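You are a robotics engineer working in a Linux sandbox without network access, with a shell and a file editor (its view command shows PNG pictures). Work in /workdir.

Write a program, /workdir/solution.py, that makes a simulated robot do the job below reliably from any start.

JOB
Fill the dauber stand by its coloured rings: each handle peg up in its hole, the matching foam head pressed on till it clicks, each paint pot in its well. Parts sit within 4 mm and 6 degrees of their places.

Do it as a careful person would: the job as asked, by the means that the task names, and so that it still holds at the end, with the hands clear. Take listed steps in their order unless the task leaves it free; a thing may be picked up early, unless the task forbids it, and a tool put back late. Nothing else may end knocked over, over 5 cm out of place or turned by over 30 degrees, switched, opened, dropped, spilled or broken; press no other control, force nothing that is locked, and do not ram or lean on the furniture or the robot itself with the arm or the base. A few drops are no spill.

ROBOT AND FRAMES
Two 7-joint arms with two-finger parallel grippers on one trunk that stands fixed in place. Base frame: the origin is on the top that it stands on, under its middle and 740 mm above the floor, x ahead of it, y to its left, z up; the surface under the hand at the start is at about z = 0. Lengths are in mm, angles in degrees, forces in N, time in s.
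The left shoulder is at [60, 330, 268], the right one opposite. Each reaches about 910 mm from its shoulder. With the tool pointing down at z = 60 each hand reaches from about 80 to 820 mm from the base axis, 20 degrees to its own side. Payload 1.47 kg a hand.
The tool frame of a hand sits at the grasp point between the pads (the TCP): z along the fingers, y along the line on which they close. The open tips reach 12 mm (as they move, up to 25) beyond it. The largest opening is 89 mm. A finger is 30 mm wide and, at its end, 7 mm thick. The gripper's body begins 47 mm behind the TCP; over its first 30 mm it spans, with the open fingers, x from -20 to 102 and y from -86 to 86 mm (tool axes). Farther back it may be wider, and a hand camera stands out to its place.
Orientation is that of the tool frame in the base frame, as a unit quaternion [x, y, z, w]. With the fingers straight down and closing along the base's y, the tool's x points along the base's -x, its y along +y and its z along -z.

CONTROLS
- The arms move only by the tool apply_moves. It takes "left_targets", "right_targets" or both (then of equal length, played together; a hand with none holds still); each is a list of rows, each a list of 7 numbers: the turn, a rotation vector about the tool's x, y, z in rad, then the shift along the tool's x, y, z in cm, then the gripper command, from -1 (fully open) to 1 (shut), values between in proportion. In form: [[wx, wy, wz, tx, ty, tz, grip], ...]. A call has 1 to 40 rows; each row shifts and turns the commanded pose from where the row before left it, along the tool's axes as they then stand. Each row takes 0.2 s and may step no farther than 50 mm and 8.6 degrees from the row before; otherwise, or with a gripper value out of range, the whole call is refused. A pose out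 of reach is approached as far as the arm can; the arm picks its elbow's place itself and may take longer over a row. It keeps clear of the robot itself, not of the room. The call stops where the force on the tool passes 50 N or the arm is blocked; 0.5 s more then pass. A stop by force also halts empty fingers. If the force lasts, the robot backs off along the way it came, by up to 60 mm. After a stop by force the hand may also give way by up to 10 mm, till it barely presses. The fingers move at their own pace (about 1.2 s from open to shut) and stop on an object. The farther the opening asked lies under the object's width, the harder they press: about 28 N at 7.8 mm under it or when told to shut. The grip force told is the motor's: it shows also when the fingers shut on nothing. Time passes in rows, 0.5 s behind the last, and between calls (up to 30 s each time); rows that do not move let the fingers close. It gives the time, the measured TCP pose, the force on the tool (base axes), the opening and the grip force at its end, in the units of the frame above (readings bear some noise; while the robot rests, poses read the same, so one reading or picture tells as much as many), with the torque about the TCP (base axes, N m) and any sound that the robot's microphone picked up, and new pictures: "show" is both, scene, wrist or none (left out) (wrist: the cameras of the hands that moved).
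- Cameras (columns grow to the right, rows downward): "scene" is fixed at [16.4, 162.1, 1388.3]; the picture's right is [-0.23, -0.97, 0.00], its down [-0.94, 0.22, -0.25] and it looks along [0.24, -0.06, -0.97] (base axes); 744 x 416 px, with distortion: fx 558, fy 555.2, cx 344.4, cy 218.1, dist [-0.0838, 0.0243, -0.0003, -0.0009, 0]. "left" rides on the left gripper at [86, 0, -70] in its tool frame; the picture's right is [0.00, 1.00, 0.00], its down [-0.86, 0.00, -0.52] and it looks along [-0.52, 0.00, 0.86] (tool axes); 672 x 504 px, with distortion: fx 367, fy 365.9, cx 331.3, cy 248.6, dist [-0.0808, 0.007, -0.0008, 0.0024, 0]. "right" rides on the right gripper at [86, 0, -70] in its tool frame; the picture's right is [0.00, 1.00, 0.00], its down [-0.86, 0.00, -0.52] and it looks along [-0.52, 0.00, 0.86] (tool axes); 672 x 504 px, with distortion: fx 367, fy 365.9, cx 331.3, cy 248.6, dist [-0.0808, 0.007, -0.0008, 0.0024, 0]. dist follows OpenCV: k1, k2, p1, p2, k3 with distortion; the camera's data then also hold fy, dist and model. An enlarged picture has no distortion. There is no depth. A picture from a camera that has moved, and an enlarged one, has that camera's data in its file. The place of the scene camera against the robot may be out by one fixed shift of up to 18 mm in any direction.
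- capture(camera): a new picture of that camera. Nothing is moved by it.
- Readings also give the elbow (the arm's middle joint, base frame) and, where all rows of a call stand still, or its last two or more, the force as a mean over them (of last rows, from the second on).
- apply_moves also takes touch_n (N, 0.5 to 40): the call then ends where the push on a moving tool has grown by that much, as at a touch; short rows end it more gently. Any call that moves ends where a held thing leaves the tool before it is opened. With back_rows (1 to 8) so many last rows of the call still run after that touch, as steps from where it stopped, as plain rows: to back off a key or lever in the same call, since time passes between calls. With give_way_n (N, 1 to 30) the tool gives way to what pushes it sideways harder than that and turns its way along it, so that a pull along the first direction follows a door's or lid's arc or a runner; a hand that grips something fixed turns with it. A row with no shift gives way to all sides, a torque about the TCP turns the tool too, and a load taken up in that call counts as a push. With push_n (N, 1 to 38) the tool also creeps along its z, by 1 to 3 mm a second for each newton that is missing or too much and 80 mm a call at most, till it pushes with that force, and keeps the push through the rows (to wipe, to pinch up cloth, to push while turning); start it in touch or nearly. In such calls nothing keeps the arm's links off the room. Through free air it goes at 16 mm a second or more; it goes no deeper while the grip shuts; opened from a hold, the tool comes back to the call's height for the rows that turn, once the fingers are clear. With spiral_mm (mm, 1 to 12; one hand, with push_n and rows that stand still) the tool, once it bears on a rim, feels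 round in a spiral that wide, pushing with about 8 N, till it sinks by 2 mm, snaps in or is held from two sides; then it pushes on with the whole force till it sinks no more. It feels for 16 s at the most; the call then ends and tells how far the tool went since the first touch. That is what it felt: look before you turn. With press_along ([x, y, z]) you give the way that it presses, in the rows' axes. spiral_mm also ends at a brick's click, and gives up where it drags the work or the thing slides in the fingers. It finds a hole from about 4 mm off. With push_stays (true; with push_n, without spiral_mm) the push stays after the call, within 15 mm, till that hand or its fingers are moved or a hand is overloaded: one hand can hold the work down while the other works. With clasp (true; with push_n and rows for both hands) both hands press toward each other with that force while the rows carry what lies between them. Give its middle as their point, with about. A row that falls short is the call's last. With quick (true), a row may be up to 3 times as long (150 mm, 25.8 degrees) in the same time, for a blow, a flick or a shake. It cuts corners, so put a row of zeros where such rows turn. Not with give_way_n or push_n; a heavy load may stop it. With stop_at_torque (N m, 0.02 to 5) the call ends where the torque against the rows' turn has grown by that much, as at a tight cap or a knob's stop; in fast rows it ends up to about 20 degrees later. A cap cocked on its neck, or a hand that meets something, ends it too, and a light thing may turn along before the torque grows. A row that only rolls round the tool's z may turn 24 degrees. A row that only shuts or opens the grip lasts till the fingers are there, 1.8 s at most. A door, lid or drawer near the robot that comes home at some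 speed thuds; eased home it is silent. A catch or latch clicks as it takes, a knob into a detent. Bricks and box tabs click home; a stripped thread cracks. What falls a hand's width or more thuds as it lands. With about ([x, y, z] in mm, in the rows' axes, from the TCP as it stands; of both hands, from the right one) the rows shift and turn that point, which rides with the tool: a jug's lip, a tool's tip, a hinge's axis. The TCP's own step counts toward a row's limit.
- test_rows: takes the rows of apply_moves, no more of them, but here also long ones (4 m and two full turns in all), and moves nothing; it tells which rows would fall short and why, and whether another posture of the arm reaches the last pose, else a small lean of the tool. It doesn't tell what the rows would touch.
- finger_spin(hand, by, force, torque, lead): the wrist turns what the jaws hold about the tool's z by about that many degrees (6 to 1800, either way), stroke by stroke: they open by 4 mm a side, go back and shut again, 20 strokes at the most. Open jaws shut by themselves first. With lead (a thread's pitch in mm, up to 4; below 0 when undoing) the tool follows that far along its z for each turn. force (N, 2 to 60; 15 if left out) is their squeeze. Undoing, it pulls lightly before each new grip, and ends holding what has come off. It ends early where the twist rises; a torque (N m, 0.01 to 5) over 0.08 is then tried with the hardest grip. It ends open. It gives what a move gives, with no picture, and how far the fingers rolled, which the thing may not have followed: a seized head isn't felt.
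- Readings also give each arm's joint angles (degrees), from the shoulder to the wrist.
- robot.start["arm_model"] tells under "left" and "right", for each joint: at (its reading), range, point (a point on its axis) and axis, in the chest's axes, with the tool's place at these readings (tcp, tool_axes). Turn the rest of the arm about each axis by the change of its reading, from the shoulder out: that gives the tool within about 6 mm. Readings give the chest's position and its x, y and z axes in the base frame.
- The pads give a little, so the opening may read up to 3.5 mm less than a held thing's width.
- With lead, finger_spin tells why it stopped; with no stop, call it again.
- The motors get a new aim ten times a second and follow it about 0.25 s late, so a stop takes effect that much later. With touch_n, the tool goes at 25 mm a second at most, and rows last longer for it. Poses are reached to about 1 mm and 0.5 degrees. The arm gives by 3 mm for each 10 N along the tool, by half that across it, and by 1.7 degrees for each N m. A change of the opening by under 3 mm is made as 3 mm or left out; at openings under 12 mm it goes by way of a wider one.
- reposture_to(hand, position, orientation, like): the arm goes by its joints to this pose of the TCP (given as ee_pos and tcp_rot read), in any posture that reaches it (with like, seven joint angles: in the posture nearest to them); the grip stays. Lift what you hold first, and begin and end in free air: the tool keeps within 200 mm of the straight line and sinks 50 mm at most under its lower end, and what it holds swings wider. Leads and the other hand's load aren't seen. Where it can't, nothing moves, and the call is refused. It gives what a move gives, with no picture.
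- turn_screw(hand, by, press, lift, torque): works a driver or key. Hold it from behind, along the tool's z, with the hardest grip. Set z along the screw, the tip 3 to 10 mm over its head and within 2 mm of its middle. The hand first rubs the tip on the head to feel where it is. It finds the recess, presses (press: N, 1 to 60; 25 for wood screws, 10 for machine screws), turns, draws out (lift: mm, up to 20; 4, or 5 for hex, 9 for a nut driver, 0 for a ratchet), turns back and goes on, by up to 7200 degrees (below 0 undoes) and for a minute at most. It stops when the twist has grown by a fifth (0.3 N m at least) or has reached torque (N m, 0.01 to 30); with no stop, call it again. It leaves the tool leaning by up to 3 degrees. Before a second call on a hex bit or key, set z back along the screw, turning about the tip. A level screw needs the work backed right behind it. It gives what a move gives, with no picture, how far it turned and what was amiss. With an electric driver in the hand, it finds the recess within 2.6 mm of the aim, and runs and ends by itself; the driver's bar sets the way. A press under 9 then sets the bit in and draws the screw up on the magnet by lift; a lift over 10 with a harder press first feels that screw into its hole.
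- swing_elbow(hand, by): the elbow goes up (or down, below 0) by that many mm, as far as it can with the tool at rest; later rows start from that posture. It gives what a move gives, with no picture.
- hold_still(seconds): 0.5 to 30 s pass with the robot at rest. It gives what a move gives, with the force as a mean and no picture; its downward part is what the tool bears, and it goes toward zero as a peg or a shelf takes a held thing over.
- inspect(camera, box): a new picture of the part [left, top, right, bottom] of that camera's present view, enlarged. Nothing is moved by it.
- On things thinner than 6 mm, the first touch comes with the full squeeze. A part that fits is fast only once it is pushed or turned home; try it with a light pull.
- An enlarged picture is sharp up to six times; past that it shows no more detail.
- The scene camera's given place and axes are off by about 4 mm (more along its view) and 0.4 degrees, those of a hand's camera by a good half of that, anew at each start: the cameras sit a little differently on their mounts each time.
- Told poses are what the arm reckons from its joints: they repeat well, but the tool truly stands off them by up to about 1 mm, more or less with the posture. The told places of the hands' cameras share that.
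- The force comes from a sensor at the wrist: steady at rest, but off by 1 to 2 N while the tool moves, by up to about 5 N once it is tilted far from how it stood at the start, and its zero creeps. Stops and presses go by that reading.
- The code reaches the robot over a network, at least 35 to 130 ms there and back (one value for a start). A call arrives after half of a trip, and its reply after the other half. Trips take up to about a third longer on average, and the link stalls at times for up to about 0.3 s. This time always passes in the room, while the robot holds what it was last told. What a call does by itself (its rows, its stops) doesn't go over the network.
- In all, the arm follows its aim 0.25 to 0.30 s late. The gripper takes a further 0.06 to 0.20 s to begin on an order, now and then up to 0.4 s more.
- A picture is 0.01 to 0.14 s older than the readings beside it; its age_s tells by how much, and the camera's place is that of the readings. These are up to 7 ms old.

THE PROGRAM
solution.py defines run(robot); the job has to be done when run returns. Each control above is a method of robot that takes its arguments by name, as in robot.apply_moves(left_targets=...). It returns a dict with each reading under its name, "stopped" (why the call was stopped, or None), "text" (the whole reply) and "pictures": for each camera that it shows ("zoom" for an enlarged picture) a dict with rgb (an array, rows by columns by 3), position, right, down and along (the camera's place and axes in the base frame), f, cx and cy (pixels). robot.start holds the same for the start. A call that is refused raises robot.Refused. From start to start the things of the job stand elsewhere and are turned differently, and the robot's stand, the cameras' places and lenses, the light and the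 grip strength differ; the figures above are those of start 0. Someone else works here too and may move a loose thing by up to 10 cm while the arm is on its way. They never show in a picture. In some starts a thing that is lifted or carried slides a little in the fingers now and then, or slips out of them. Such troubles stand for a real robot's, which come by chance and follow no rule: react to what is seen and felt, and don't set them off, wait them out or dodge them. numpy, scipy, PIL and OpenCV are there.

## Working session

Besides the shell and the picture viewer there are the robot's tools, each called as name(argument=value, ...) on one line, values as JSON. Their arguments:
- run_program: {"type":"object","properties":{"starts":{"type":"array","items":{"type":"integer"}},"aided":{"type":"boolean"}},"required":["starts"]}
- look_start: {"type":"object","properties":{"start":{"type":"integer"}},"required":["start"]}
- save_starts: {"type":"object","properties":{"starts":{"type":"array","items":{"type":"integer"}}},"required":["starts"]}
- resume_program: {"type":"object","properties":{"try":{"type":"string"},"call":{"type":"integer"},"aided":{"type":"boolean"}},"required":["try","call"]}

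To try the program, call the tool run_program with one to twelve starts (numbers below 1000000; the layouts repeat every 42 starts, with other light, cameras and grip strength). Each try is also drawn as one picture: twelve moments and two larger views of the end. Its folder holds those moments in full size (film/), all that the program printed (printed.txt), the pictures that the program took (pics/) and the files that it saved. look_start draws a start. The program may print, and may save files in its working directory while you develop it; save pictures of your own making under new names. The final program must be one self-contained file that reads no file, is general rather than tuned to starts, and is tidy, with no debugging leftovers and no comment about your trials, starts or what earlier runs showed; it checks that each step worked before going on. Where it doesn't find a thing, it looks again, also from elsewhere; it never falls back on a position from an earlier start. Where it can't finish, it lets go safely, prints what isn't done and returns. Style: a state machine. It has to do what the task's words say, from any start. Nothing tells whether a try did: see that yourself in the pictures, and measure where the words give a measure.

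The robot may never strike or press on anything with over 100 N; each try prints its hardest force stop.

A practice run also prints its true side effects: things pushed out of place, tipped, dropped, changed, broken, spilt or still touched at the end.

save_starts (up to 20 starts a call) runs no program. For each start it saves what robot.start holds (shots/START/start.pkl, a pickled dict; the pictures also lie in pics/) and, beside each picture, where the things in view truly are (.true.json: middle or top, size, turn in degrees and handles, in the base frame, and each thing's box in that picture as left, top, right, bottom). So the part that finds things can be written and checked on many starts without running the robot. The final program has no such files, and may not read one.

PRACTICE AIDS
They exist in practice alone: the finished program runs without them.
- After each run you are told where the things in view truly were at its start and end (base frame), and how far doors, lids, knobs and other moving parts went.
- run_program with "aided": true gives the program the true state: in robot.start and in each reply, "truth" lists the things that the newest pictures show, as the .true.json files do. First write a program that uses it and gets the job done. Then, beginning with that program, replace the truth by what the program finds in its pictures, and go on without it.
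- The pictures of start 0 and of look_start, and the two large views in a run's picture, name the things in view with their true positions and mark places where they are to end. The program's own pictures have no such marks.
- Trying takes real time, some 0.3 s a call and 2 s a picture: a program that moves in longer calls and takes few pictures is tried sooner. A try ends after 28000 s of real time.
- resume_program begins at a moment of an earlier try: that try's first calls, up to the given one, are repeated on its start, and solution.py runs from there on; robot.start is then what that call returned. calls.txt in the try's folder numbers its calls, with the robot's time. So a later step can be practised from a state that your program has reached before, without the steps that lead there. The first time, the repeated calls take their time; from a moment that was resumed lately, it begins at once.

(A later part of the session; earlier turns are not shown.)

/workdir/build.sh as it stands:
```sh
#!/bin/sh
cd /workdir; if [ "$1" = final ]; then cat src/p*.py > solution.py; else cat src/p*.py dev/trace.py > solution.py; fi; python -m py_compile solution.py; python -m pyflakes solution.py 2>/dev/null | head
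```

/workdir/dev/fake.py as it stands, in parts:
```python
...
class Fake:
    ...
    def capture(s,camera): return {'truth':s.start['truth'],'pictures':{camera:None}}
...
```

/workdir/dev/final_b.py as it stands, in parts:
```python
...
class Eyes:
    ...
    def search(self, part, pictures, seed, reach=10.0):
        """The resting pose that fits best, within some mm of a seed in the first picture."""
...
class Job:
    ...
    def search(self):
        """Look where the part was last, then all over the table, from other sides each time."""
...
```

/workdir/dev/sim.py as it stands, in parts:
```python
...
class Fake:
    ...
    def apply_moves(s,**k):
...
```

View /tmp/m.png

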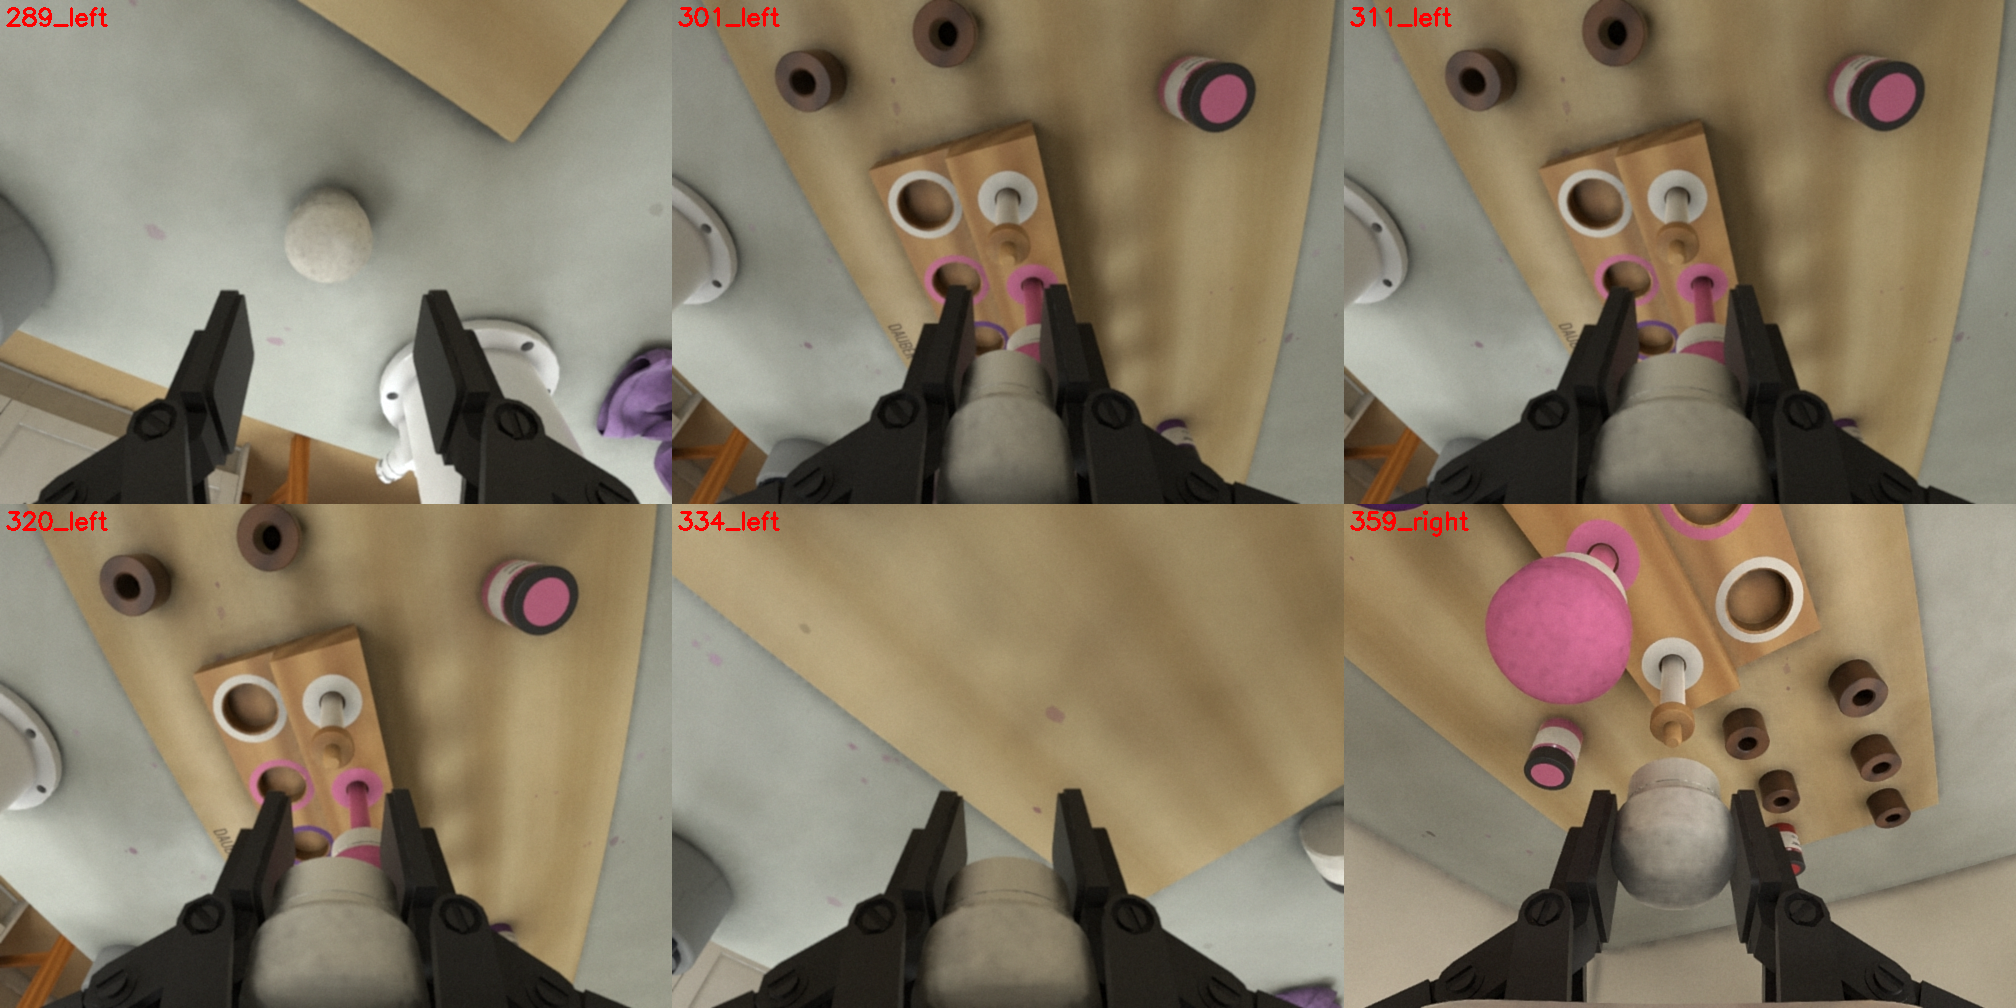

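```bash
cd /workdir && sed -n 246,267p runs/042_start70015/calls.txt | awk '{printf "%s %s %s | ",$1,$2,$4}'; cat > solution.py <<'EOF'
def run(robot):
    s=robot.start
    print({k:v for k,v in s.items() if k.startswith('left_') or k in('stopped','time')})
    r=robot.capture(camera='left')
    print([ (t['name'],t['centre'],t.get('tilt')) for t in r.get('truth',[]) if 'white foam' in t['name']])
EOF
grep -h "in_hand" runs/03[12]*/trace.txt runs/04[01]*/trace.txt | python -c "
import sys,re,numpy as np
d=[]
for l in sys.stdin:
    m=re.search(r'in_hand (\S+) foot \[(.*?)\] was \[(.*?)\]',l)
    a,b=(np.array(m.group(i).split(),float) for i in(2,3)); d.append((a[2]-b[2],float(m.group(1))))
d=np.array(d); print(len(d)); print(d[np.abs(d[:,0])>2.5].round(2).tolist())"
```

```text
246 351.4 apply_moves | 247 352.7 apply_moves | 248 353.5 apply_moves | 249 354.2 test_rows | 250 359.4 apply_moves | 251 360.6 reposture_to | 252 360.7 test_rows | 253 365.8 apply_moves | 254 365.8 test_rows | 255 367.5 apply_moves | 256 371.6 apply_moves | 257 375.1 apply_moves | 258 377.6 apply_moves | 259 379.0 apply_moves | 260 379.2 test_rows | 261 379.4 test_rows | 262 379.6 test_rows | 263 379.9 test_rows | 264 380.0 test_rows | 265 383.8 apply_moves | 266 383.9 test_rows | 267 384.7 apply_moves | 381
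[[-3.0, 0.73], [8.1, 0.75], [4.0, 0.49], [3.2, 0.78], [2.6, 0.8], [-2.9, 0.44], [-3.4, 0.69], [3.3, 0.73], [-2.6, 0.75], [4.0, 0.82], [-5.7, 0.7], [4.7, 0.83], [4.4, 0.8]]
```

resume_program(try="042_start70015", call=257, aided=true)

```text
start 70015: the program ran to its end; ended at 375 s after 1 calls; force stops 0; side effects: none; picture: runs/043_start70015/film.png
truly, at the start (base frame, mm): white dauber handle middle [337.0, 398.0, 57.0], turned -90.0 degrees; white paint pot middle [331.0, -270.0, 17.0], turned -2.0 degrees; pink dauber handle middle [255.0, 398.0, 57.0], turned -90.0 degrees; pink paint pot middle [465.0, 336.0, 32.0], turned 169.0 degrees; purple dauber handle middle [337.0, 474.0, 57.0], turned -90.0 degrees; purple paint pot middle [449.0, -21.0, 32.0], turned 117.0 degrees; red dauber handle middle [255.0, 550.0, 57.0], turned -90.0 degrees; red paint pot middle [360.0, 550.0, 32.0], turned -94.0 degrees; green dauber handle middle [255.0, 474.0, 57.0], turned -90.0 degrees; green paint pot middle [431.0, -142.0, 32.0], turned 154.0 degrees; white foam head middle [126.0, -177.0, 21.0], turned -167.0 degrees; pink foam head middle [337.0, -114.0, 30.0], turned -90.0 degrees; purple foam head middle [99.0, 21.0, 21.0], turned -30.0 degrees; red foam head middle [106.0, 116.0, 21.0], turned -119.0 degrees; green foam head middle [337.0, -38.0, 30.0], turned -90.0 degrees; dauber parts board middle [380.0, 180.0, 17.0], turned -90.0 degrees
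truly, at the end (base frame, mm): white paint pot middle [331.0, -270.0, 17.0], turned -2.0 degrees; pink dauber handle middle [347.0, 244.0, 65.0], turned -75.0 degrees; purple paint pot middle [449.0, -21.0, 32.0], turned 117.0 degrees; red paint pot middle [360.0, 550.0, 32.0], turned -94.0 degrees; green paint pot middle [431.0, -142.0, 32.0], turned 154.0 degrees; white foam head middle [126.0, -177.0, 21.0], turned -167.0 degrees; pink foam head middle [347.0, 244.0, 124.0], turned 0.0 degrees; green foam head middle [347.0, 52.0, 124.0], turned -60.0 degrees; lilac t-shirt middle [165.0, -536.0, 32.0], its own corners (two of the hem, then the upper outer ends) [[119.0, -533.0, 2.0], [164.0, -550.0, 1.0], [214.0, -614.0, 1.0], [155.0, -429.0, 4.0]], the middle of its top edge [216.0, -510.0, 2.0], 21% lying open; dauber stand middle [318.0, 180.0, 29.0], turned -90.0 degrees; printing block middle [50.0, -720.0, 14.0], turned 98.0 degrees; dauber parts board middle [380.0, 180.0, 17.0], turned -90.0 degrees
{'stopped': None, 'time': 375.1, 'left_ee_pos': [126.8, -176.4, 34.9], 'left_tcp_rot': [0.966, 0.259, -0.003, 0.0], 'left_ft_force': [0.1, 0.0, 0.2], 'left_ft_torque': [-0.01, 0.02, -0.02], 'left_width': 55.6, 'left_grip_force': 0.1, 'left_joint angles': [54.1, 28.2, 29.1, 118.4, -21.1, 38.5, 127.1], 'left_elbow': [143.9, 170.2, 504.9]}
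[('white foam head', [126.0, -177.0, 21.0], 0)]
```

resume_program(try="042_start70015", call=258, aided=true)

```text
start 70015: the program ran to its end; ended at 378 s after 1 calls; force stops 0; side effects: daub head white is still touched; picture: runs/044_start70015/film.png
truly, at the start (base frame, mm): white dauber handle middle [337.0, 398.0, 57.0], turned -90.0 degrees; white paint pot middle [331.0, -270.0, 17.0], turned -2.0 degrees; pink dauber handle middle [255.0, 398.0, 57.0], turned -90.0 degrees; pink paint pot middle [465.0, 336.0, 32.0], turned 169.0 degrees; purple dauber handle middle [337.0, 474.0, 57.0], turned -90.0 degrees; purple paint pot middle [449.0, -21.0, 32.0], turned 117.0 degrees; red dauber handle middle [255.0, 550.0, 57.0], turned -90.0 degrees; red paint pot middle [360.0, 550.0, 32.0], turned -94.0 degrees; green dauber handle middle [255.0, 474.0, 57.0], turned -90.0 degrees; green paint pot middle [431.0, -142.0, 32.0], turned 154.0 degrees; white foam head middle [126.0, -177.0, 21.0], turned -167.0 degrees; pink foam head middle [337.0, -114.0, 30.0], turned -90.0 degrees; purple foam head middle [99.0, 21.0, 21.0], turned -30.0 degrees; red foam head middle [106.0, 116.0, 21.0], turned -119.0 degrees; green foam head middle [337.0, -38.0, 30.0], turned -90.0 degrees; dauber parts board middle [380.0, 180.0, 17.0], turned -90.0 degrees
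truly, at the end (base frame, mm): white paint pot middle [331.0, -270.0, 17.0], turned -2.0 degrees; pink dauber handle middle [347.0, 244.0, 65.0], turned -75.0 degrees; purple paint pot middle [449.0, -21.0, 32.0], turned 117.0 degrees; red paint pot middle [360.0, 550.0, 32.0], turned -94.0 degrees; green paint pot middle [431.0, -142.0, 32.0], turned 154.0 degrees; white foam head middle [126.0, -177.0, 21.0], turned -167.0 degrees; pink foam head middle [347.0, 244.0, 124.0], turned 0.0 degrees; green foam head middle [347.0, 52.0, 124.0], turned -60.0 degrees; lilac t-shirt middle [165.0, -536.0, 32.0], its own corners (two of the hem, then the upper outer ends) [[119.0, -533.0, 2.0], [164.0, -550.0, 1.0], [214.0, -614.0, 1.0], [155.0, -429.0, 4.0]], the middle of its top edge [216.0, -510.0, 2.0], 21% lying open; dauber stand middle [318.0, 180.0, 29.0], turned -90.0 degrees; printing block middle [50.0, -720.0, 14.0], turned 98.0 degrees; dauber parts board middle [380.0, 180.0, 17.0], turned -90.0 degrees
{'stopped': None, 'time': 377.6, 'left_ee_pos': [127.0, -176.5, 35.9], 'left_tcp_rot': [0.966, 0.26, -0.003, -0.001], 'left_ft_force': [-0.1, 0.8, 3.0], 'left_mean force': [-0.01, 0.33, 1.89], 'left_ft_torque': [0.03, 0.01, -0.02], 'left_width': 28.8, 'left_grip_force': 23.8, 'left_joint angles': [54.1, 28.1, 29.1, 118.3, -21.0, 38.7, 127.0], 'left_elbow': [144.0, 171.1, 505.0]}
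[('white foam head', [126.0, -177.0, 21.0], 0)]
```

resume_program(try="042_start70015", call=259, aided=true)

```text
start 70015: the program ran to its end; ended at 379 s after 1 calls; force stops 0; side effects: daub head white is still touched; picture: runs/045_start70015/film.png
truly, at the start (base frame, mm): white dauber handle middle [337.0, 398.0, 57.0], turned -90.0 degrees; white paint pot middle [331.0, -270.0, 17.0], turned -2.0 degrees; pink dauber handle middle [255.0, 398.0, 57.0], turned -90.0 degrees; pink paint pot middle [465.0, 336.0, 32.0], turned 169.0 degrees; purple dauber handle middle [337.0, 474.0, 57.0], turned -90.0 degrees; purple paint pot middle [449.0, -21.0, 32.0], turned 117.0 degrees; red dauber handle middle [255.0, 550.0, 57.0], turned -90.0 degrees; red paint pot middle [360.0, 550.0, 32.0], turned -94.0 degrees; green dauber handle middle [255.0, 474.0, 57.0], turned -90.0 degrees; green paint pot middle [431.0, -142.0, 32.0], turned 154.0 degrees; white foam head middle [126.0, -177.0, 21.0], turned -167.0 degrees; pink foam head middle [337.0, -114.0, 30.0], turned -90.0 degrees; purple foam head middle [99.0, 21.0, 21.0], turned -30.0 degrees; red foam head middle [106.0, 116.0, 21.0], turned -119.0 degrees; green foam head middle [337.0, -38.0, 30.0], turned -90.0 degrees; dauber parts board middle [380.0, 180.0, 17.0], turned -90.0 degrees
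truly, at the end (base frame, mm): white dauber handle middle [347.0, 308.0, 65.0], turned -105.0 degrees; white paint pot middle [331.0, -270.0, 17.0], turned -2.0 degrees; purple paint pot middle [449.0, -21.0, 32.0], turned 117.0 degrees; red dauber handle middle [347.0, 116.0, 65.0], turned -121.0 degrees; red paint pot middle [360.0, 550.0, 32.0], turned -94.0 degrees; green paint pot middle [431.0, -142.0, 32.0], turned 154.0 degrees; white foam head middle [126.0, -177.0, 90.0], turned -167.0 degrees; red foam head middle [347.0, 116.0, 124.0], turned -119.0 degrees; green foam head middle [347.0, 52.0, 124.0], turned -60.0 degrees; lilac t-shirt middle [165.0, -536.0, 32.0], its own corners (two of the hem, then the upper outer ends) [[119.0, -533.0, 2.0], [164.0, -550.0, 1.0], [214.0, -614.0, 1.0], [155.0, -429.0, 4.0]], the middle of its top edge [216.0, -510.0, 2.0], 21% lying open; printing block middle [50.0, -720.0, 14.0], turned 98.0 degrees; dauber stand middle [318.0, 180.0, 29.0], turned -90.0 degrees
{'stopped': None, 'time': 379.0, 'left_ee_pos': [126.9, -176.5, 104.7], 'left_tcp_rot': [0.966, 0.26, -0.003, -0.001], 'left_ft_force': [0.0, -0.2, -0.1], 'left_ft_torque': [0.02, 0.01, -0.03], 'left_width': 28.8, 'left_grip_force': 24.3, 'left_joint angles': [51.2, 19.8, 33.0, 116.8, -14.2, 47.3, 122.4], 'left_elbow': [125.9, 202.2, 528.9]}
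[('white foam head', [126.0, -177.0, 90.0], 0)]
```

resume_program(try="042_start70015", call=265, aided=true)

```text
start 70015: the program ran to its end; ended at 384 s after 1 calls; force stops 0; side effects: daub head white is still touched; picture: runs/046_start70015/film.png
truly, at the start (base frame, mm): white dauber handle middle [337.0, 398.0, 57.0], turned -90.0 degrees; white paint pot middle [331.0, -270.0, 17.0], turned -2.0 degrees; pink dauber handle middle [255.0, 398.0, 57.0], turned -90.0 degrees; pink paint pot middle [465.0, 336.0, 32.0], turned 169.0 degrees; purple dauber handle middle [337.0, 474.0, 57.0], turned -90.0 degrees; purple paint pot middle [449.0, -21.0, 32.0], turned 117.0 degrees; red dauber handle middle [255.0, 550.0, 57.0], turned -90.0 degrees; red paint pot middle [360.0, 550.0, 32.0], turned -94.0 degrees; green dauber handle middle [255.0, 474.0, 57.0], turned -90.0 degrees; green paint pot middle [431.0, -142.0, 32.0], turned 154.0 degrees; white foam head middle [126.0, -177.0, 21.0], turned -167.0 degrees; pink foam head middle [337.0, -114.0, 30.0], turned -90.0 degrees; purple foam head middle [99.0, 21.0, 21.0], turned -30.0 degrees; red foam head middle [106.0, 116.0, 21.0], turned -119.0 degrees; green foam head middle [337.0, -38.0, 30.0], turned -90.0 degrees; dauber parts board middle [380.0, 180.0, 17.0], turned -90.0 degrees
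truly, at the end (base frame, mm): white dauber handle middle [347.0, 308.0, 65.0], turned -105.0 degrees; white paint pot middle [331.0, -270.0, 17.0], turned -2.0 degrees; pink dauber handle middle [347.0, 244.0, 65.0], turned -75.0 degrees; pink paint pot middle [465.0, 336.0, 32.0], turned 169.0 degrees; purple dauber handle middle [347.0, 180.0, 65.0], turned -150.0 degrees; purple paint pot middle [449.0, -21.0, 32.0], turned 117.0 degrees; red dauber handle middle [347.0, 116.0, 65.0], turned -121.0 degrees; red paint pot middle [360.0, 550.0, 32.0], turned -94.0 degrees; green paint pot middle [431.0, -142.0, 32.0], turned 154.0 degrees; white foam head middle [345.0, 308.0, 159.0], turned -122.0 degrees; pink foam head middle [347.0, 244.0, 124.0], turned 0.0 degrees; purple foam head middle [347.0, 180.0, 124.0], turned 33.0 degrees; red foam head middle [347.0, 116.0, 124.0], turned -119.0 degrees; green foam head middle [347.0, 52.0, 124.0], turned -60.0 degrees; dauber stand middle [318.0, 180.0, 29.0], turned -90.0 degrees; dauber parts board middle [380.0, 180.0, 17.0], turned -90.0 degrees
{'stopped': None, 'time': 384.0, 'left_ee_pos': [345.7, 309.5, 173.2], 'left_tcp_rot': [0.793, 0.609, -0.003, 0.002], 'left_ft_force': [-0.3, -0.2, -0.3], 'left_ft_torque': [0.01, -0.03, -0.03], 'left_width': 36.8, 'left_grip_force': 29.2, 'left_joint angles': [13.9, -34.1, -9.6, 156.5, -6.0, 57.5, 84.1], 'left_elbow': [-56.1, 368.2, 539.9]}
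[('white foam head', [345.0, 308.0, 159.0], 0)]
```

save_starts(starts=[70015])

```text
shots/70015: start.pkl, pics/000_scene.true.json, pics/000_right.true.json, pics/000_left.true.json
```

```bash
cd /workdir && cat > solution.py <<'EOF'
def run(robot):
    s=robot.start
    def show(r): print(r['time'],r['left_ee_pos'],r['left_width'],r['left_grip_force'],r['left_ft_force'],[ (t['centre'],t.get('tilt')) for t in r.get('truth',[]) if 'white foam' in t['name']])
    show(s)
    for i in range(4): show(robot.apply_moves(left_targets=[[0,0,0,0,0,0,1-2*20/89]],show='wrist'))
EOF
grep -h -A1 "^ALIGN.* head" runs/03[12]*/trace.txt runs/04[01]*/trace.txt | grep pic | sed 's/.* w \([0-9.]*\) .*/\1/' | awk '{printf "%d\n",$1+.5}' | sort -n | uniq -c | awk '{printf "%s:%s ",$2,$1}'; echo; for r in runs/03[12]* runs/04[01]*; do echo -n "${r#runs/}: "; grep -h -A1 "^ALIGN.* head" $r/trace.txt | grep pic | sed 's/.*pic [0-9]* \(.\).* w \([0-9.]*\) .*/\1\2/' | tr '\n' ' '; echo; done
```

```text
28:7 29:8 30:4 39:1 40:98 41:10 
031_start2017: l40.0 l40.0 l40.0 r28.9 l40.0 
031_start2019: r40.0 r39.6 r40.4 r40.0 r39.6 
031_start2024: r40.0 r40.0 r39.6 r40.0 r40.0 
031_start2067: l40.5 l40.5 r40.1 r39.4 l40.1 
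031_start2072: l40.0 l40.4 l40.4 r40.0 r40.0 
031_start2082: l40.0 l40.0 r40.4 r40.0 r40.0 
032_start2026: r40.2 r39.8 r29.2 r29.6 r40.2 r39.8 r40.2 
032_start2027: r28.4 r40.0 l40.0 r28.4 r28.4 
032_start2038: r40.0 r40.0 r29.6 r29.6 r40.0 r39.6 r39.6 
032_start2041: r39.9 r39.9 r39.9 r39.9 r39.9 
032_start2045: r40.3 r29.1 r40.0 r40.0 r40.0 
032_start2048: r40.0 r39.6 r40.0 r29.6 r40.0 
040_start4033: l40.0 l40.0 l40.3 r40.3 l40.3 
040_start4035: r40.3 r40.0 r40.3 r40.0 r40.0 
040_start4037: l40.3 l40.3 r40.3 r40.3 l40.3 
040_start4039: r40.0 r40.0 l29.2 l28.5 l40.5 r40.0 r40.0 
040_start4040: r40.5 r40.0 r39.5 r40.0 r40.0 
040_start4041: l40.3 l40.0 r40.0 r40.3 l40.3 
041_start4042: r40.0 r39.6 r29.2 r28.3 r39.6 r39.6 r40.4 
041_start4043: r40.1 r40.1 r40.1 r29.2 r40.1 
041_start4044: r40.3 r28.5 r39.9 r39.5 r39.9 
041_start4046: l40.6 l40.2 l40.2 r40.2 r40.6 
041_start4047: l40.5 l40.5 l40.5 r40.5 l28.1 
041_start4048: r40.0 r28.4 r40.4 r39.6 r28.4 
```

resume_program(try="042_start70015", call=265, aided=true)

```text
start 70015: the program ran to its end; ended at 387 s after 4 calls; force stops 0; side effects: daub head white is still touched; picture: runs/048_start70015/film.png
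truly, at the start (base frame, mm): white dauber handle middle [337.0, 398.0, 57.0], turned -90.0 degrees; white paint pot middle [331.0, -270.0, 17.0], turned -2.0 degrees; pink dauber handle middle [255.0, 398.0, 57.0], turned -90.0 degrees; pink paint pot middle [465.0, 336.0, 32.0], turned 169.0 degrees; purple dauber handle middle [337.0, 474.0, 57.0], turned -90.0 degrees; purple paint pot middle [449.0, -21.0, 32.0], turned 117.0 degrees; red dauber handle middle [255.0, 550.0, 57.0], turned -90.0 degrees; red paint pot middle [360.0, 550.0, 32.0], turned -94.0 degrees; green dauber handle middle [255.0, 474.0, 57.0], turned -90.0 degrees; green paint pot middle [431.0, -142.0, 32.0], turned 154.0 degrees; white foam head middle [126.0, -177.0, 21.0], turned -167.0 degrees; pink foam head middle [337.0, -114.0, 30.0], turned -90.0 degrees; purple foam head middle [99.0, 21.0, 21.0], turned -30.0 degrees; red foam head middle [106.0, 116.0, 21.0], turned -119.0 degrees; green foam head middle [337.0, -38.0, 30.0], turned -90.0 degrees; dauber parts board middle [380.0, 180.0, 17.0], turned -90.0 degrees
truly, at the end (base frame, mm): white dauber handle middle [347.0, 308.0, 65.0], turned -105.0 degrees; white paint pot middle [331.0, -270.0, 17.0], turned -2.0 degrees; pink dauber handle middle [347.0, 244.0, 65.0], turned -75.0 degrees; pink paint pot middle [465.0, 336.0, 32.0], turned 169.0 degrees; purple dauber handle middle [347.0, 180.0, 65.0], turned -150.0 degrees; purple paint pot middle [449.0, -21.0, 32.0], turned 117.0 degrees; red dauber handle middle [347.0, 116.0, 65.0], turned -121.0 degrees; red paint pot middle [360.0, 550.0, 32.0], turned -94.0 degrees; green paint pot middle [431.0, -142.0, 32.0], turned 154.0 degrees; white foam head middle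 [345.0, 308.0, 159.0], turned -122.0 degrees; pink foam head middle [347.0, 244.0, 124.0], turned 0.0 degrees; purple foam head middle [347.0, 180.0, 124.0], turned 33.0 degrees; red foam head middle [347.0, 116.0, 124.0], turned -119.0 degrees; green foam head middle [347.0, 52.0, 124.0], turned -60.0 degrees; dauber stand middle [318.0, 180.0, 29.0], turned -90.0 degrees; dauber parts board middle [380.0, 180.0, 17.0], turned -90.0 degrees
384.0 [345.7, 309.5, 173.2] 36.8 29.2 [-0.3, -0.2, -0.3] [([345.0, 308.0, 159.0], 0)]
384.8 [345.9, 309.1, 173.3] 40.0 27.6 [-0.3, -0.2, -0.3] [([345.0, 308.0, 159.0], 0)]
385.6 [345.9, 309.1, 173.3] 40.4 27.9 [-0.3, -0.1, -0.2] [([345.0, 308.0, 159.0], 0)]
386.5 [345.9, 309.1, 173.3] 40.4 27.8 [-0.2, -0.2, -0.2] [([345.0, 308.0, 159.0], 0)]
387.3 [345.9, 309.1, 173.3] 40.4 27.8 [-0.3, -0.2, -0.2] [([345.0, 308.0, 159.0], 0)]
```

resume_program(try="042_start70015", call=267, aided=true)

```text
start 70015: the program ran to its end; ended at 388 s after 4 calls; force stops 0; side effects: daub head white is still touched; picture: runs/049_start70015/film.png
truly, at the start (base frame, mm): white dauber handle middle [337.0, 398.0, 57.0], turned -90.0 degrees; white paint pot middle [331.0, -270.0, 17.0], turned -2.0 degrees; pink dauber handle middle [255.0, 398.0, 57.0], turned -90.0 degrees; pink paint pot middle [465.0, 336.0, 32.0], turned 169.0 degrees; purple dauber handle middle [337.0, 474.0, 57.0], turned -90.0 degrees; purple paint pot middle [449.0, -21.0, 32.0], turned 117.0 degrees; red dauber handle middle [255.0, 550.0, 57.0], turned -90.0 degrees; red paint pot middle [360.0, 550.0, 32.0], turned -94.0 degrees; green dauber handle middle [255.0, 474.0, 57.0], turned -90.0 degrees; green paint pot middle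 [431.0, -142.0, 32.0], turned 154.0 degrees; white foam head middle [126.0, -177.0, 21.0], turned -167.0 degrees; pink foam head middle [337.0, -114.0, 30.0], turned -90.0 degrees; purple foam head middle [99.0, 21.0, 21.0], turned -30.0 degrees; red foam head middle [106.0, 116.0, 21.0], turned -119.0 degrees; green foam head middle [337.0, -38.0, 30.0], turned -90.0 degrees; dauber parts board middle [380.0, 180.0, 17.0], turned -90.0 degrees
truly, at the end (base frame, mm): white dauber handle middle [347.0, 308.0, 65.0], turned -105.0 degrees; white paint pot middle [331.0, -270.0, 17.0], turned -2.0 degrees; pink dauber handle middle [347.0, 244.0, 65.0], turned -75.0 degrees; pink paint pot middle [465.0, 336.0, 32.0], turned 169.0 degrees; purple dauber handle middle [347.0, 180.0, 65.0], turned -150.0 degrees; purple paint pot middle [449.0, -21.0, 32.0], turned 117.0 degrees; red dauber handle middle [347.0, 116.0, 65.0], turned -121.0 degrees; red paint pot middle [360.0, 550.0, 32.0], turned -94.0 degrees; green paint pot middle [431.0, -142.0, 32.0], turned 154.0 degrees; white foam head middle [345.0, 308.0, 159.0], turned -122.0 degrees; pink foam head middle [347.0, 244.0, 124.0], turned 0.0 degrees; purple foam head middle [347.0, 180.0, 124.0], turned 33.0 degrees; red foam head middle [347.0, 116.0, 124.0], turned -119.0 degrees; green foam head middle [347.0, 52.0, 124.0], turned -60.0 degrees; dauber stand middle [318.0, 180.0, 29.0], turned -90.0 degrees; dauber parts board middle [380.0, 180.0, 17.0], turned -90.0 degrees
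384.9 [345.9, 309.1, 173.3] 40.0 27.5 [-0.4, -0.2, -0.3] [([345.0, 308.0, 159.0], 0)]
385.7 [345.9, 309.1, 173.3] 40.4 28.1 [-0.3, -0.1, -0.3] [([345.0, 308.0, 159.0], 0)]
386.6 [345.9, 309.1, 173.3] 40.4 27.4 [-0.2, -0.2, -0.2] [([345.0, 308.0, 159.0], 0)]
387.4 [345.9, 309.1, 173.3] 40.4 28.5 [-0.4, -0.2, -0.3] [([345.0, 308.0, 159.0], 0)]
388.2 [345.9, 309.1, 173.3] 40.4 28.0 [-0.4, -0.1, -0.2] [([345.0, 308.0, 159.0], 0)]
```

```bash
cd /workdir && ./build.sh final && md5sum solution.py dev/final_b.py
```

```text
6afe813455932e74c4a6f66fbd123956  solution.py
6afe813455932e74c4a6f66fbd123956  dev/final_b.py
```

run_program(starts=[230118,345677,456004,567893,678210,789562])

```text
start 230118: the program ran to its end; ended at 560 s after 465 calls; force stops 0; side effects: none; picture: runs/050_start230118/film.png
truly, at the start (base frame, mm): white dauber handle middle [337.0, 298.0, 57.0], turned -90.0 degrees; white paint pot middle [344.0, -321.0, 32.0], turned 101.0 degrees; pink dauber handle middle [255.0, 298.0, 57.0], turned -90.0 degrees; pink paint pot middle [488.0, 209.0, 32.0], turned 148.0 degrees; purple dauber handle middle [337.0, 374.0, 57.0], turned -90.0 degrees; purple paint pot middle [409.0, -41.0, 32.0], turned -35.0 degrees; red dauber handle middle [255.0, 450.0, 57.0], turned -90.0 degrees; red paint pot middle [392.0, 402.0, 32.0], turned 179.0 degrees; green dauber handle middle [255.0, 374.0, 57.0], turned -90.0 degrees; green paint pot middle [461.0, -178.0, 32.0], turned 162.0 degrees; white foam head middle [229.0, -316.0, 30.0], turned -81.0 degrees; pink foam head middle [337.0, -214.0, 30.0], turned -90.0 degrees; purple foam head middle [160.0, -196.0, 21.0], turned -32.0 degrees; red foam head middle [212.0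, -82.0, 30.0], turned -170.0 degrees; green foam head middle [312.0, -118.0, 30.0], turned 2.0 degrees; dauber stand middle [318.0, 80.0, 29.0], turned -90.0 degrees
truly, at the end (base frame, mm): white paint pot middle [292.0, 208.0, 38.0], turned 175.0 degrees; pink dauber handle middle [347.0, 144.0, 65.0], turned -61.0 degrees; pink paint pot middle [292.0, 145.0, 38.0], turned -107.0 degrees; purple dauber handle middle [347.0, 80.0, 65.0], turned -157.0 degrees; purple paint pot middle [292.0, 80.0, 38.0], turned 174.0 degrees; red dauber handle middle [347.0, 16.0, 65.0], turned -104.0 degrees; red paint pot middle [292.0, 17.0, 38.0], turned 89.0 degrees; green paint pot middle [292.0, -48.0, 38.0], turned -168.0 degrees; white foam head middle [347.0, 208.0, 124.0], turned -172.0 degrees; pink foam head middle [347.0, 144.0, 124.0], turned -61.0 degrees; purple foam head middle [347.0, 80.0, 124.0], turned 28.0 degrees; red foam head middle [347.0, 16.0, 124.0], turned -139.0 degrees; green foam head middle [347.0, -48.0, 124.0], turned -12.0 degrees; lilac t-shirt middle [165.0, -636.0, 32.0], its own corners (two of the hem, then the upper outer ends) [[119.0, -633.0, 2.0], [165.0, -650.0, 1.0], [214.0, -714.0, 1.0], [155.0, -529.0, 4.0]], the middle of its top edge [216.0, -610.0, 2.0], 21% lying open; printing block middle [50.0, -820.0, 14.0], turned 98.0 degrees
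The stand is filled.

start 345677: the program ran to its end; ended at 633 s after 530 calls; force stops 0; side effects: none; picture: runs/050_start345677/film.png
truly, at the start (base frame, mm): white dauber handle middle [337.0, 98.0, 57.0], turned -90.0 degrees; white paint pot middle [370.0, -525.0, 32.0], turned 24.0 degrees; pink dauber handle middle [255.0, 98.0, 57.0], turned -90.0 degrees; pink paint pot middle [430.0, 35.0, 32.0], turned -141.0 degrees; purple dauber handle middle [337.0, 174.0, 57.0], turned -90.0 degrees; purple paint pot middle [418.0, -301.0, 32.0], turned -44.0 degrees; red dauber handle middle [255.0, 250.0, 57.0], turned -90.0 degrees; red paint pot middle [350.0, 248.0, 32.0], turned -23.0 degrees; green dauber handle middle [255.0, 174.0, 57.0], turned -90.0 degrees; green paint pot middle [507.0, -406.0, 32.0], turned -25.0 degrees; white foam head middle [227.0, -641.0, 20.0], turned 174.0 degrees; pink foam head middle [359.0, -426.0, 30.0], turned 51.0 degrees; purple foam head middle [266.0, -425.0, 30.0], turned -72.0 degrees; red foam head middle [255.0, -338.0, 30.0], turned -90.0 degrees; green foam head middle [337.0, -338.0, 30.0], turned -90.0 degrees; dauber stand middle [318.0, -120.0, 29.0], turned -90.0 degrees
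truly, at the end (base frame, mm): white dauber handle middle [347.0, 8.0, 65.0], turned -120.0 degrees; white paint pot middle [292.0, 8.0, 38.0], turned 159.0 degrees; pink dauber handle middle [347.0, -56.0, 65.0], turned -119.0 degrees; pink paint pot middle [292.0, -56.0, 38.0], turned 170.0 degrees; purple dauber handle middle [347.0, -120.0, 65.0], turned -90.0 degrees; purple paint pot middle [292.0, -120.0, 38.0], turned 121.0 degrees; red dauber handle middle [347.0, -184.0, 65.0], turned -75.0 degrees; red paint pot middle [292.0, -184.0, 38.0], turned -158.0 degrees; green dauber handle middle [347.0, -248.0, 65.0], turned -30.0 degrees; green paint pot middle [293.0, -247.0, 38.0], turned 65.0 degrees; white foam head middle [347.0, 8.0, 124.0], turned 120.0 degrees; pink foam head middle [347.0, -56.0, 124.0], turned 51.0 degrees; purple foam head middle [347.0, -120.0, 124.0], turned -87.0 degrees; red foam head middle [347.0, -184.0, 124.0], turned -45.0 degrees; green foam head middle [347.0, -248.0, 124.0], turned -104.0 degrees; lilac t-shirt middle [165.0, -836.0, 32.0], its own corners (two of the hem, then the upper outer ends) [[119.0, -833.0, 2.0], [165.0, -850.0, 1.0], [214.0, -914.0, 1.0], [155.0, -729.0, 4.0]], the middle of its top edge [216.0, -810.0, 2.0], 21% lying open
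a view is left out: no way for the left hand
the pink pot is not where it was seen
The stand is filled.

start 456004: the program ran to its end; ended at 635 s after 487 calls; force stops 0; side effects: none; picture: runs/050_start456004/film.png
truly, at the start (base frame, mm): white dauber handle middle [337.0, 198.0, 57.0], turned -90.0 degrees; white paint pot middle [337.0, -390.0, 32.0], turned -90.0 degrees; pink dauber handle middle [255.0, 198.0, 57.0], turned -90.0 degrees; pink paint pot middle [441.0, 180.0, 32.0], turned 116.0 degrees; purple dauber handle middle [337.0, 274.0, 57.0], turned -90.0 degrees; purple paint pot middle [471.0, -145.0, 32.0], turned 96.0 degrees; red dauber handle middle [255.0, 350.0, 57.0], turned -90.0 degrees; red paint pot middle [374.0, 366.0, 32.0], turned 48.0 degrees; green dauber handle middle [255.0, 274.0, 57.0], turned -90.0 degrees; green paint pot middle [489.0, -244.0, 32.0], turned -95.0 degrees; white foam head middle [233.0, -386.0, 30.0], turned -137.0 degrees; pink foam head middle [393.0, -307.0, 30.0], turned -26.0 degrees; purple foam head middle [274.0, -300.0, 30.0], turned -120.0 degrees; red foam head middle [131.0, -213.0, 21.0], turned 126.0 degrees; green foam head middle [395.0, -228.0, 30.0], turned -61.0 degrees; dauber stand middle [318.0, -20.0, 29.0], turned -90.0 degrees
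truly, at the end (base frame, mm): white dauber handle middle [347.0, 108.0, 65.0], turned -89.0 degrees; white paint pot middle [292.0, 108.0, 38.0], turned 0.0 degrees; pink dauber handle middle [347.0, 44.0, 65.0], turned -60.0 degrees; pink paint pot middle [292.0, 44.0, 38.0], turned -155.0 degrees; purple dauber handle middle [347.0, -20.0, 65.0], turned -150.0 degrees; purple paint pot middle [292.0, -20.0, 38.0], turned 171.0 degrees; red dauber handle middle [347.0, -84.0, 65.0], turned -74.0 degrees; red paint pot middle [292.0, -84.0, 38.0], turned -27.0 degrees; green dauber handle middle [347.0, -148.0, 65.0], turned -60.0 degrees; green paint pot middle [292.0, -148.0, 38.0], turned -50.0 degrees; white foam head middle [347.0, 108.0, 124.0], turned 28.0 degrees; pink foam head middle [347.0, 44.0, 124.0], turned 35.0 degrees; purple foam head middle [347.0, -20.0, 124.0], turned -15.0 degrees; red foam head middle [347.0, -84.0, 125.0], turned 159.0 degrees; green foam head middle [347.0, -148.0, 124.0], turned -47.0 degrees; lilac t-shirt middle [165.0, -736.0, 32.0], its own corners (two of the hem, then the upper outer ends) [[119.0, -733.0, 2.0], [165.0, -750.0, 1.0], [214.0, -814.0, 1.0], [155.0, -629.0, 4.0]], the middle of its top edge [216.0, -710.0, 2.0], 21% lying open
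The stand is filled.

start 567893: the program ran to its end; ended at 658 s after 513 calls; force stops 0; side effects: none; picture: runs/050_start567893/film.png
truly, at the start (base frame, mm): white dauber handle middle [287.0, 148.0, 57.0], turned -90.0 degrees; white paint pot middle [287.0, -440.0, 32.0], turned -90.0 degrees; pink dauber handle middle [205.0, 148.0, 57.0], turned -90.0 degrees; pink paint pot middle [387.0, 105.0, 32.0], turned -94.0 degrees; purple dauber handle middle [287.0, 224.0, 57.0], turned -90.0 degrees; purple paint pot middle [405.0, -174.0, 32.0], turned -41.0 degrees; red dauber handle middle [205.0, 300.0, 57.0], turned -90.0 degrees; red paint pot middle [287.0, 300.0, 32.0], turned -90.0 degrees; green dauber handle middle [205.0, 224.0, 57.0], turned -90.0 degrees; green paint pot middle [356.0, -344.0, 32.0], turned 127.0 degrees; white foam head middle [205.0, -440.0, 30.0], turned -90.0 degrees; pink foam head middle [287.0, -364.0, 30.0], turned -90.0 degrees; purple foam head middle [193.0, -318.0, 30.0], turned 88.0 degrees; red foam head middle [119.0, -246.0, 21.0], turned -150.0 degrees; green foam head middle [287.0, -288.0, 30.0], turned -90.0 degrees; dauber parts board middle [330.0, -70.0, 17.0], turned -90.0 degrees
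truly, at the end (base frame, mm): white dauber handle middle [297.0, 58.0, 65.0], turned -89.0 degrees; white paint pot middle [241.0, 58.0, 38.0], turned 45.0 degrees; pink dauber handle middle [297.0, -6.0, 65.0], turned -75.0 degrees; pink paint pot middle [242.0, -6.0, 38.0], turned 161.0 degrees; purple dauber handle middle [297.0, -70.0, 65.0], turned -150.0 degrees; purple paint pot middle [242.0, -69.0, 38.0], turned -7.0 degrees; red dauber handle middle [297.0, -134.0, 65.0], turned -60.0 degrees; red paint pot middle [243.0, -134.0, 38.0], turned 165.0 degrees; green dauber handle middle [297.0, -198.0, 65.0], turned 135.0 degrees; green paint pot middle [242.0, -198.0, 38.0], turned -128.0 degrees; white foam head middle [297.0, 58.0, 125.0], turned -105.0 degrees; pink foam head middle [297.0, -6.0, 124.0], turned -139.0 degrees; purple foam head middle [297.0, -70.0, 124.0], turned 43.0 degrees; red foam head middle [297.0, -134.0, 124.0], turned -136.0 degrees; green foam head middle [297.0, -198.0, 124.0], turned -75.0 degrees; lilac t-shirt middle [115.0, -786.0, 32.0], its own corners (two of the hem, then the upper outer ends) [[69.0, -783.0, 2.0], [114.0, -800.0, 1.0], [164.0, -864.0, 1.0], [105.0, -679.0, 4.0]], the middle of its top edge [166.0, -760.0, 2.0], 21% lying open
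grasp: the right arm was stopped on its way: stopped in row 4 (right hand): the held thing left the tool; the commanded pose is now the measured one
The stand is filled.

start 678210: the program ran to its end; ended at 615 s after 485 calls; force stops 0; side effects: none; picture: runs/050_start678210/film.png
truly, at the start (base frame, mm): white dauber handle middle [337.0, 148.0, 57.0], turned -90.0 degrees; white paint pot middle [367.0, -420.0, 32.0], turned -30.0 degrees; pink dauber handle middle [255.0, 148.0, 57.0], turned -90.0 degrees; pink paint pot middle [490.0, 140.0, 32.0], turned -168.0 degrees; purple dauber handle middle [337.0, 224.0, 57.0], turned -90.0 degrees; purple paint pot middle [406.0, -230.0, 32.0], turned -168.0 degrees; red dauber handle middle [255.0, 300.0, 57.0], turned -90.0 degrees; red paint pot middle [346.0, 280.0, 32.0], turned 112.0 degrees; green dauber handle middle [255.0, 224.0, 57.0], turned -90.0 degrees; green paint pot middle [438.0, -365.0, 32.0], turned 125.0 degrees; white foam head middle [220.0, -496.0, 26.0], turned -179.0 degrees; pink foam head middle [337.0, -364.0, 30.0], turned -90.0 degrees; purple foam head middle [230.0, -332.0, 30.0], turned 54.0 degrees; red foam head middle [226.0, -251.0, 30.0], turned 152.0 degrees; green foam head middle [337.0, -288.0, 30.0], turned -90.0 degrees; dauber parts board middle [380.0, -70.0, 17.0], turned -90.0 degrees
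truly, at the end (base frame, mm): white dauber handle middle [347.0, 58.0, 65.0], turned -105.0 degrees; white paint pot middle [292.0, 58.0, 38.0], turned 45.0 degrees; pink dauber handle middle [347.0, -6.0, 65.0], turned -75.0 degrees; pink paint pot middle [293.0, -6.0, 38.0], turned 133.0 degrees; purple dauber handle middle [347.0, -70.0, 65.0], turned -105.0 degrees; purple paint pot middle [292.0, -70.0, 38.0], turned 42.0 degrees; red dauber handle middle [347.0, -134.0, 65.0], turned -60.0 degrees; red paint pot middle [292.0, -134.0, 38.0], turned 37.0 degrees; green dauber handle middle [347.0, -198.0, 65.0], turned -45.0 degrees; green paint pot middle [293.0, -198.0, 38.0], turned -160.0 degrees; white foam head middle [347.0, 58.0, 124.0], turned -135.0 degrees; pink foam head middle [347.0, -6.0, 124.0], turned -30.0 degrees; purple foam head middle [347.0, -70.0, 124.0], turned 113.0 degrees; red foam head middle [347.0, -134.0, 124.0], turned -178.0 degrees; green foam head middle [347.0, -198.0, 124.0], turned -90.0 degrees; lilac t-shirt middle [165.0, -786.0, 32.0], its own corners (two of the hem, then the upper outer ends) [[119.0, -783.0, 2.0], [165.0, -800.0, 1.0], [214.0, -864.0, 1.0], [155.0, -679.0, 4.0]], the middle of its top edge [216.0, -760.0, 2.0], 21% lying open
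The stand is filled.

start 789562: the program ran to its end; ended at 593 s after 485 calls; force stops 0; side effects: none; picture: runs/050_start789562/film.png
truly, at the start (base frame, mm): white dauber handle middle [337.0, 198.0, 57.0], turned -90.0 degrees; white paint pot middle [327.0, -376.0, 32.0], turned 140.0 degrees; pink dauber handle middle [255.0, 198.0, 57.0], turned -90.0 degrees; pink paint pot middle [408.0, 168.0, 32.0], turned 29.0 degrees; purple dauber handle middle [337.0, 274.0, 57.0], turned -90.0 degrees; purple paint pot middle [490.0, -143.0, 32.0], turned -112.0 degrees; red dauber handle middle [255.0, 350.0, 57.0], turned -90.0 degrees; red paint pot middle [349.0, 335.0, 32.0], turned 88.0 degrees; green dauber handle middle [255.0, 274.0, 57.0], turned -90.0 degrees; green paint pot middle [493.0, -296.0, 32.0], turned 119.0 degrees; white foam head middle [255.0, -390.0, 30.0], turned -90.0 degrees; pink foam head middle [337.0, -314.0, 30.0], turned -90.0 degrees; purple foam head middle [255.0, -314.0, 30.0], turned -90.0 degrees; red foam head middle [255.0, -238.0, 30.0], turned -90.0 degrees; green foam head middle [337.0, -238.0, 30.0], turned -90.0 degrees; dauber stand middle [318.0, -20.0, 29.0], turned -90.0 degrees
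truly, at the end (base frame, mm): white dauber handle middle [347.0, 108.0, 65.0], turned -105.0 degrees; white paint pot middle [292.0, 108.0, 38.0], turned -130.0 degrees; pink dauber handle middle [347.0, 44.0, 65.0], turned -60.0 degrees; pink paint pot middle [292.0, 45.0, 38.0], turned 134.0 degrees; purple dauber handle middle [347.0, -20.0, 65.0], turned -90.0 degrees; purple paint pot middle [292.0, -20.0, 38.0], turned 173.0 degrees; red dauber handle middle [347.0, -84.0, 65.0], turned -74.0 degrees; red paint pot middle [293.0, -84.0, 38.0], turned 14.0 degrees; green paint pot middle [292.0, -148.0, 38.0], turned -166.0 degrees; white foam head middle [347.0, 108.0, 124.0], turned -150.0 degrees; pink foam head middle [347.0, 44.0, 124.0], turned -120.0 degrees; purple foam head middle [347.0, -20.0, 124.0], turned -30.0 degrees; red foam head middle [347.0, -84.0, 124.0], turned -60.0 degrees; green foam head middle [347.0, -148.0, 124.0], turned -75.0 degrees; lilac t-shirt middle [165.0, -736.0, 32.0], its own corners (two of the hem, then the upper outer ends) [[119.0, -733.0, 2.0], [165.0, -750.0, 1.0], [214.0, -814.0, 1.0], [155.0, -629.0, 4.0]], the middle of its top edge [216.0, -710.0, 2.0], 21% lying open
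The stand is filled.
```

```bash
cd /workdir && python - <<'EOF'
import cv2,glob,numpy as np
T=[]
for d in sorted(glob.glob('runs/042_*')+glob.glob('runs/050_*')):
    im=cv2.imread(sorted(glob.glob(d+'/film/*.png'))[-1]); im=cv2.resize(im,(640,358)); cv2.putText(im,d.split('start')[1],(5,25),0,.8,(0,0,255),2); T.append(im)
cv2.imwrite('/tmp/m.png',np.vstack([np.hstack(T[i:i+3]) for i in range(0,12,3)]))
EOF
md5sum solution.py runs/042_start52097/solution.py runs/050_start789562/solution.py; grep -n "open(\|truth\|imwrite\|pickle\|trace" solution.py; tail -4 solution.py; grep -h . runs/042_*/printed.txt runs/050_*/printed.txt | cut -c1-110 | sort | uniq -c
```

```text
6afe813455932e74c4a6f66fbd123956  solution.py
6afe813455932e74c4a6f66fbd123956  runs/042_start52097/solution.py
6afe813455932e74c4a6f66fbd123956  runs/050_start789562/solution.py


def run(robot):
    Job(robot).run()
     12 The stand is filled.
      2 a view is left out: no way for the left hand
      1 grasp: the fingers missed the pink pot
      1 grasp: the right arm was stopped on its way: stopped in row 4 (right hand): the held thing left the tool; the 
      1 insert: the white head did not go home; it stopped -16 mm above its place
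      2 insert: the white head did not go home; it stopped -17 mm above its place
      1 the green head is not where it was seen
      1 the pink pot is not where it was seen
```

```bash
cd /workdir && md5sum solution.py dev/final_b.py && python3 -m py_compile solution.py && echo ok && wc -l solution.py && grep -nE "truth|open\(|pickle|\.json" solution.py; ls -la /tmp/m.png
```

```text
6afe813455932e74c4a6f66fbd123956  solution.py
6afe813455932e74c4a6f66fbd123956  dev/final_b.py
ok
2122 solution.py
-rw-r--r-- 1 agent agent 2448371 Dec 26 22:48 /tmp/m.png
```

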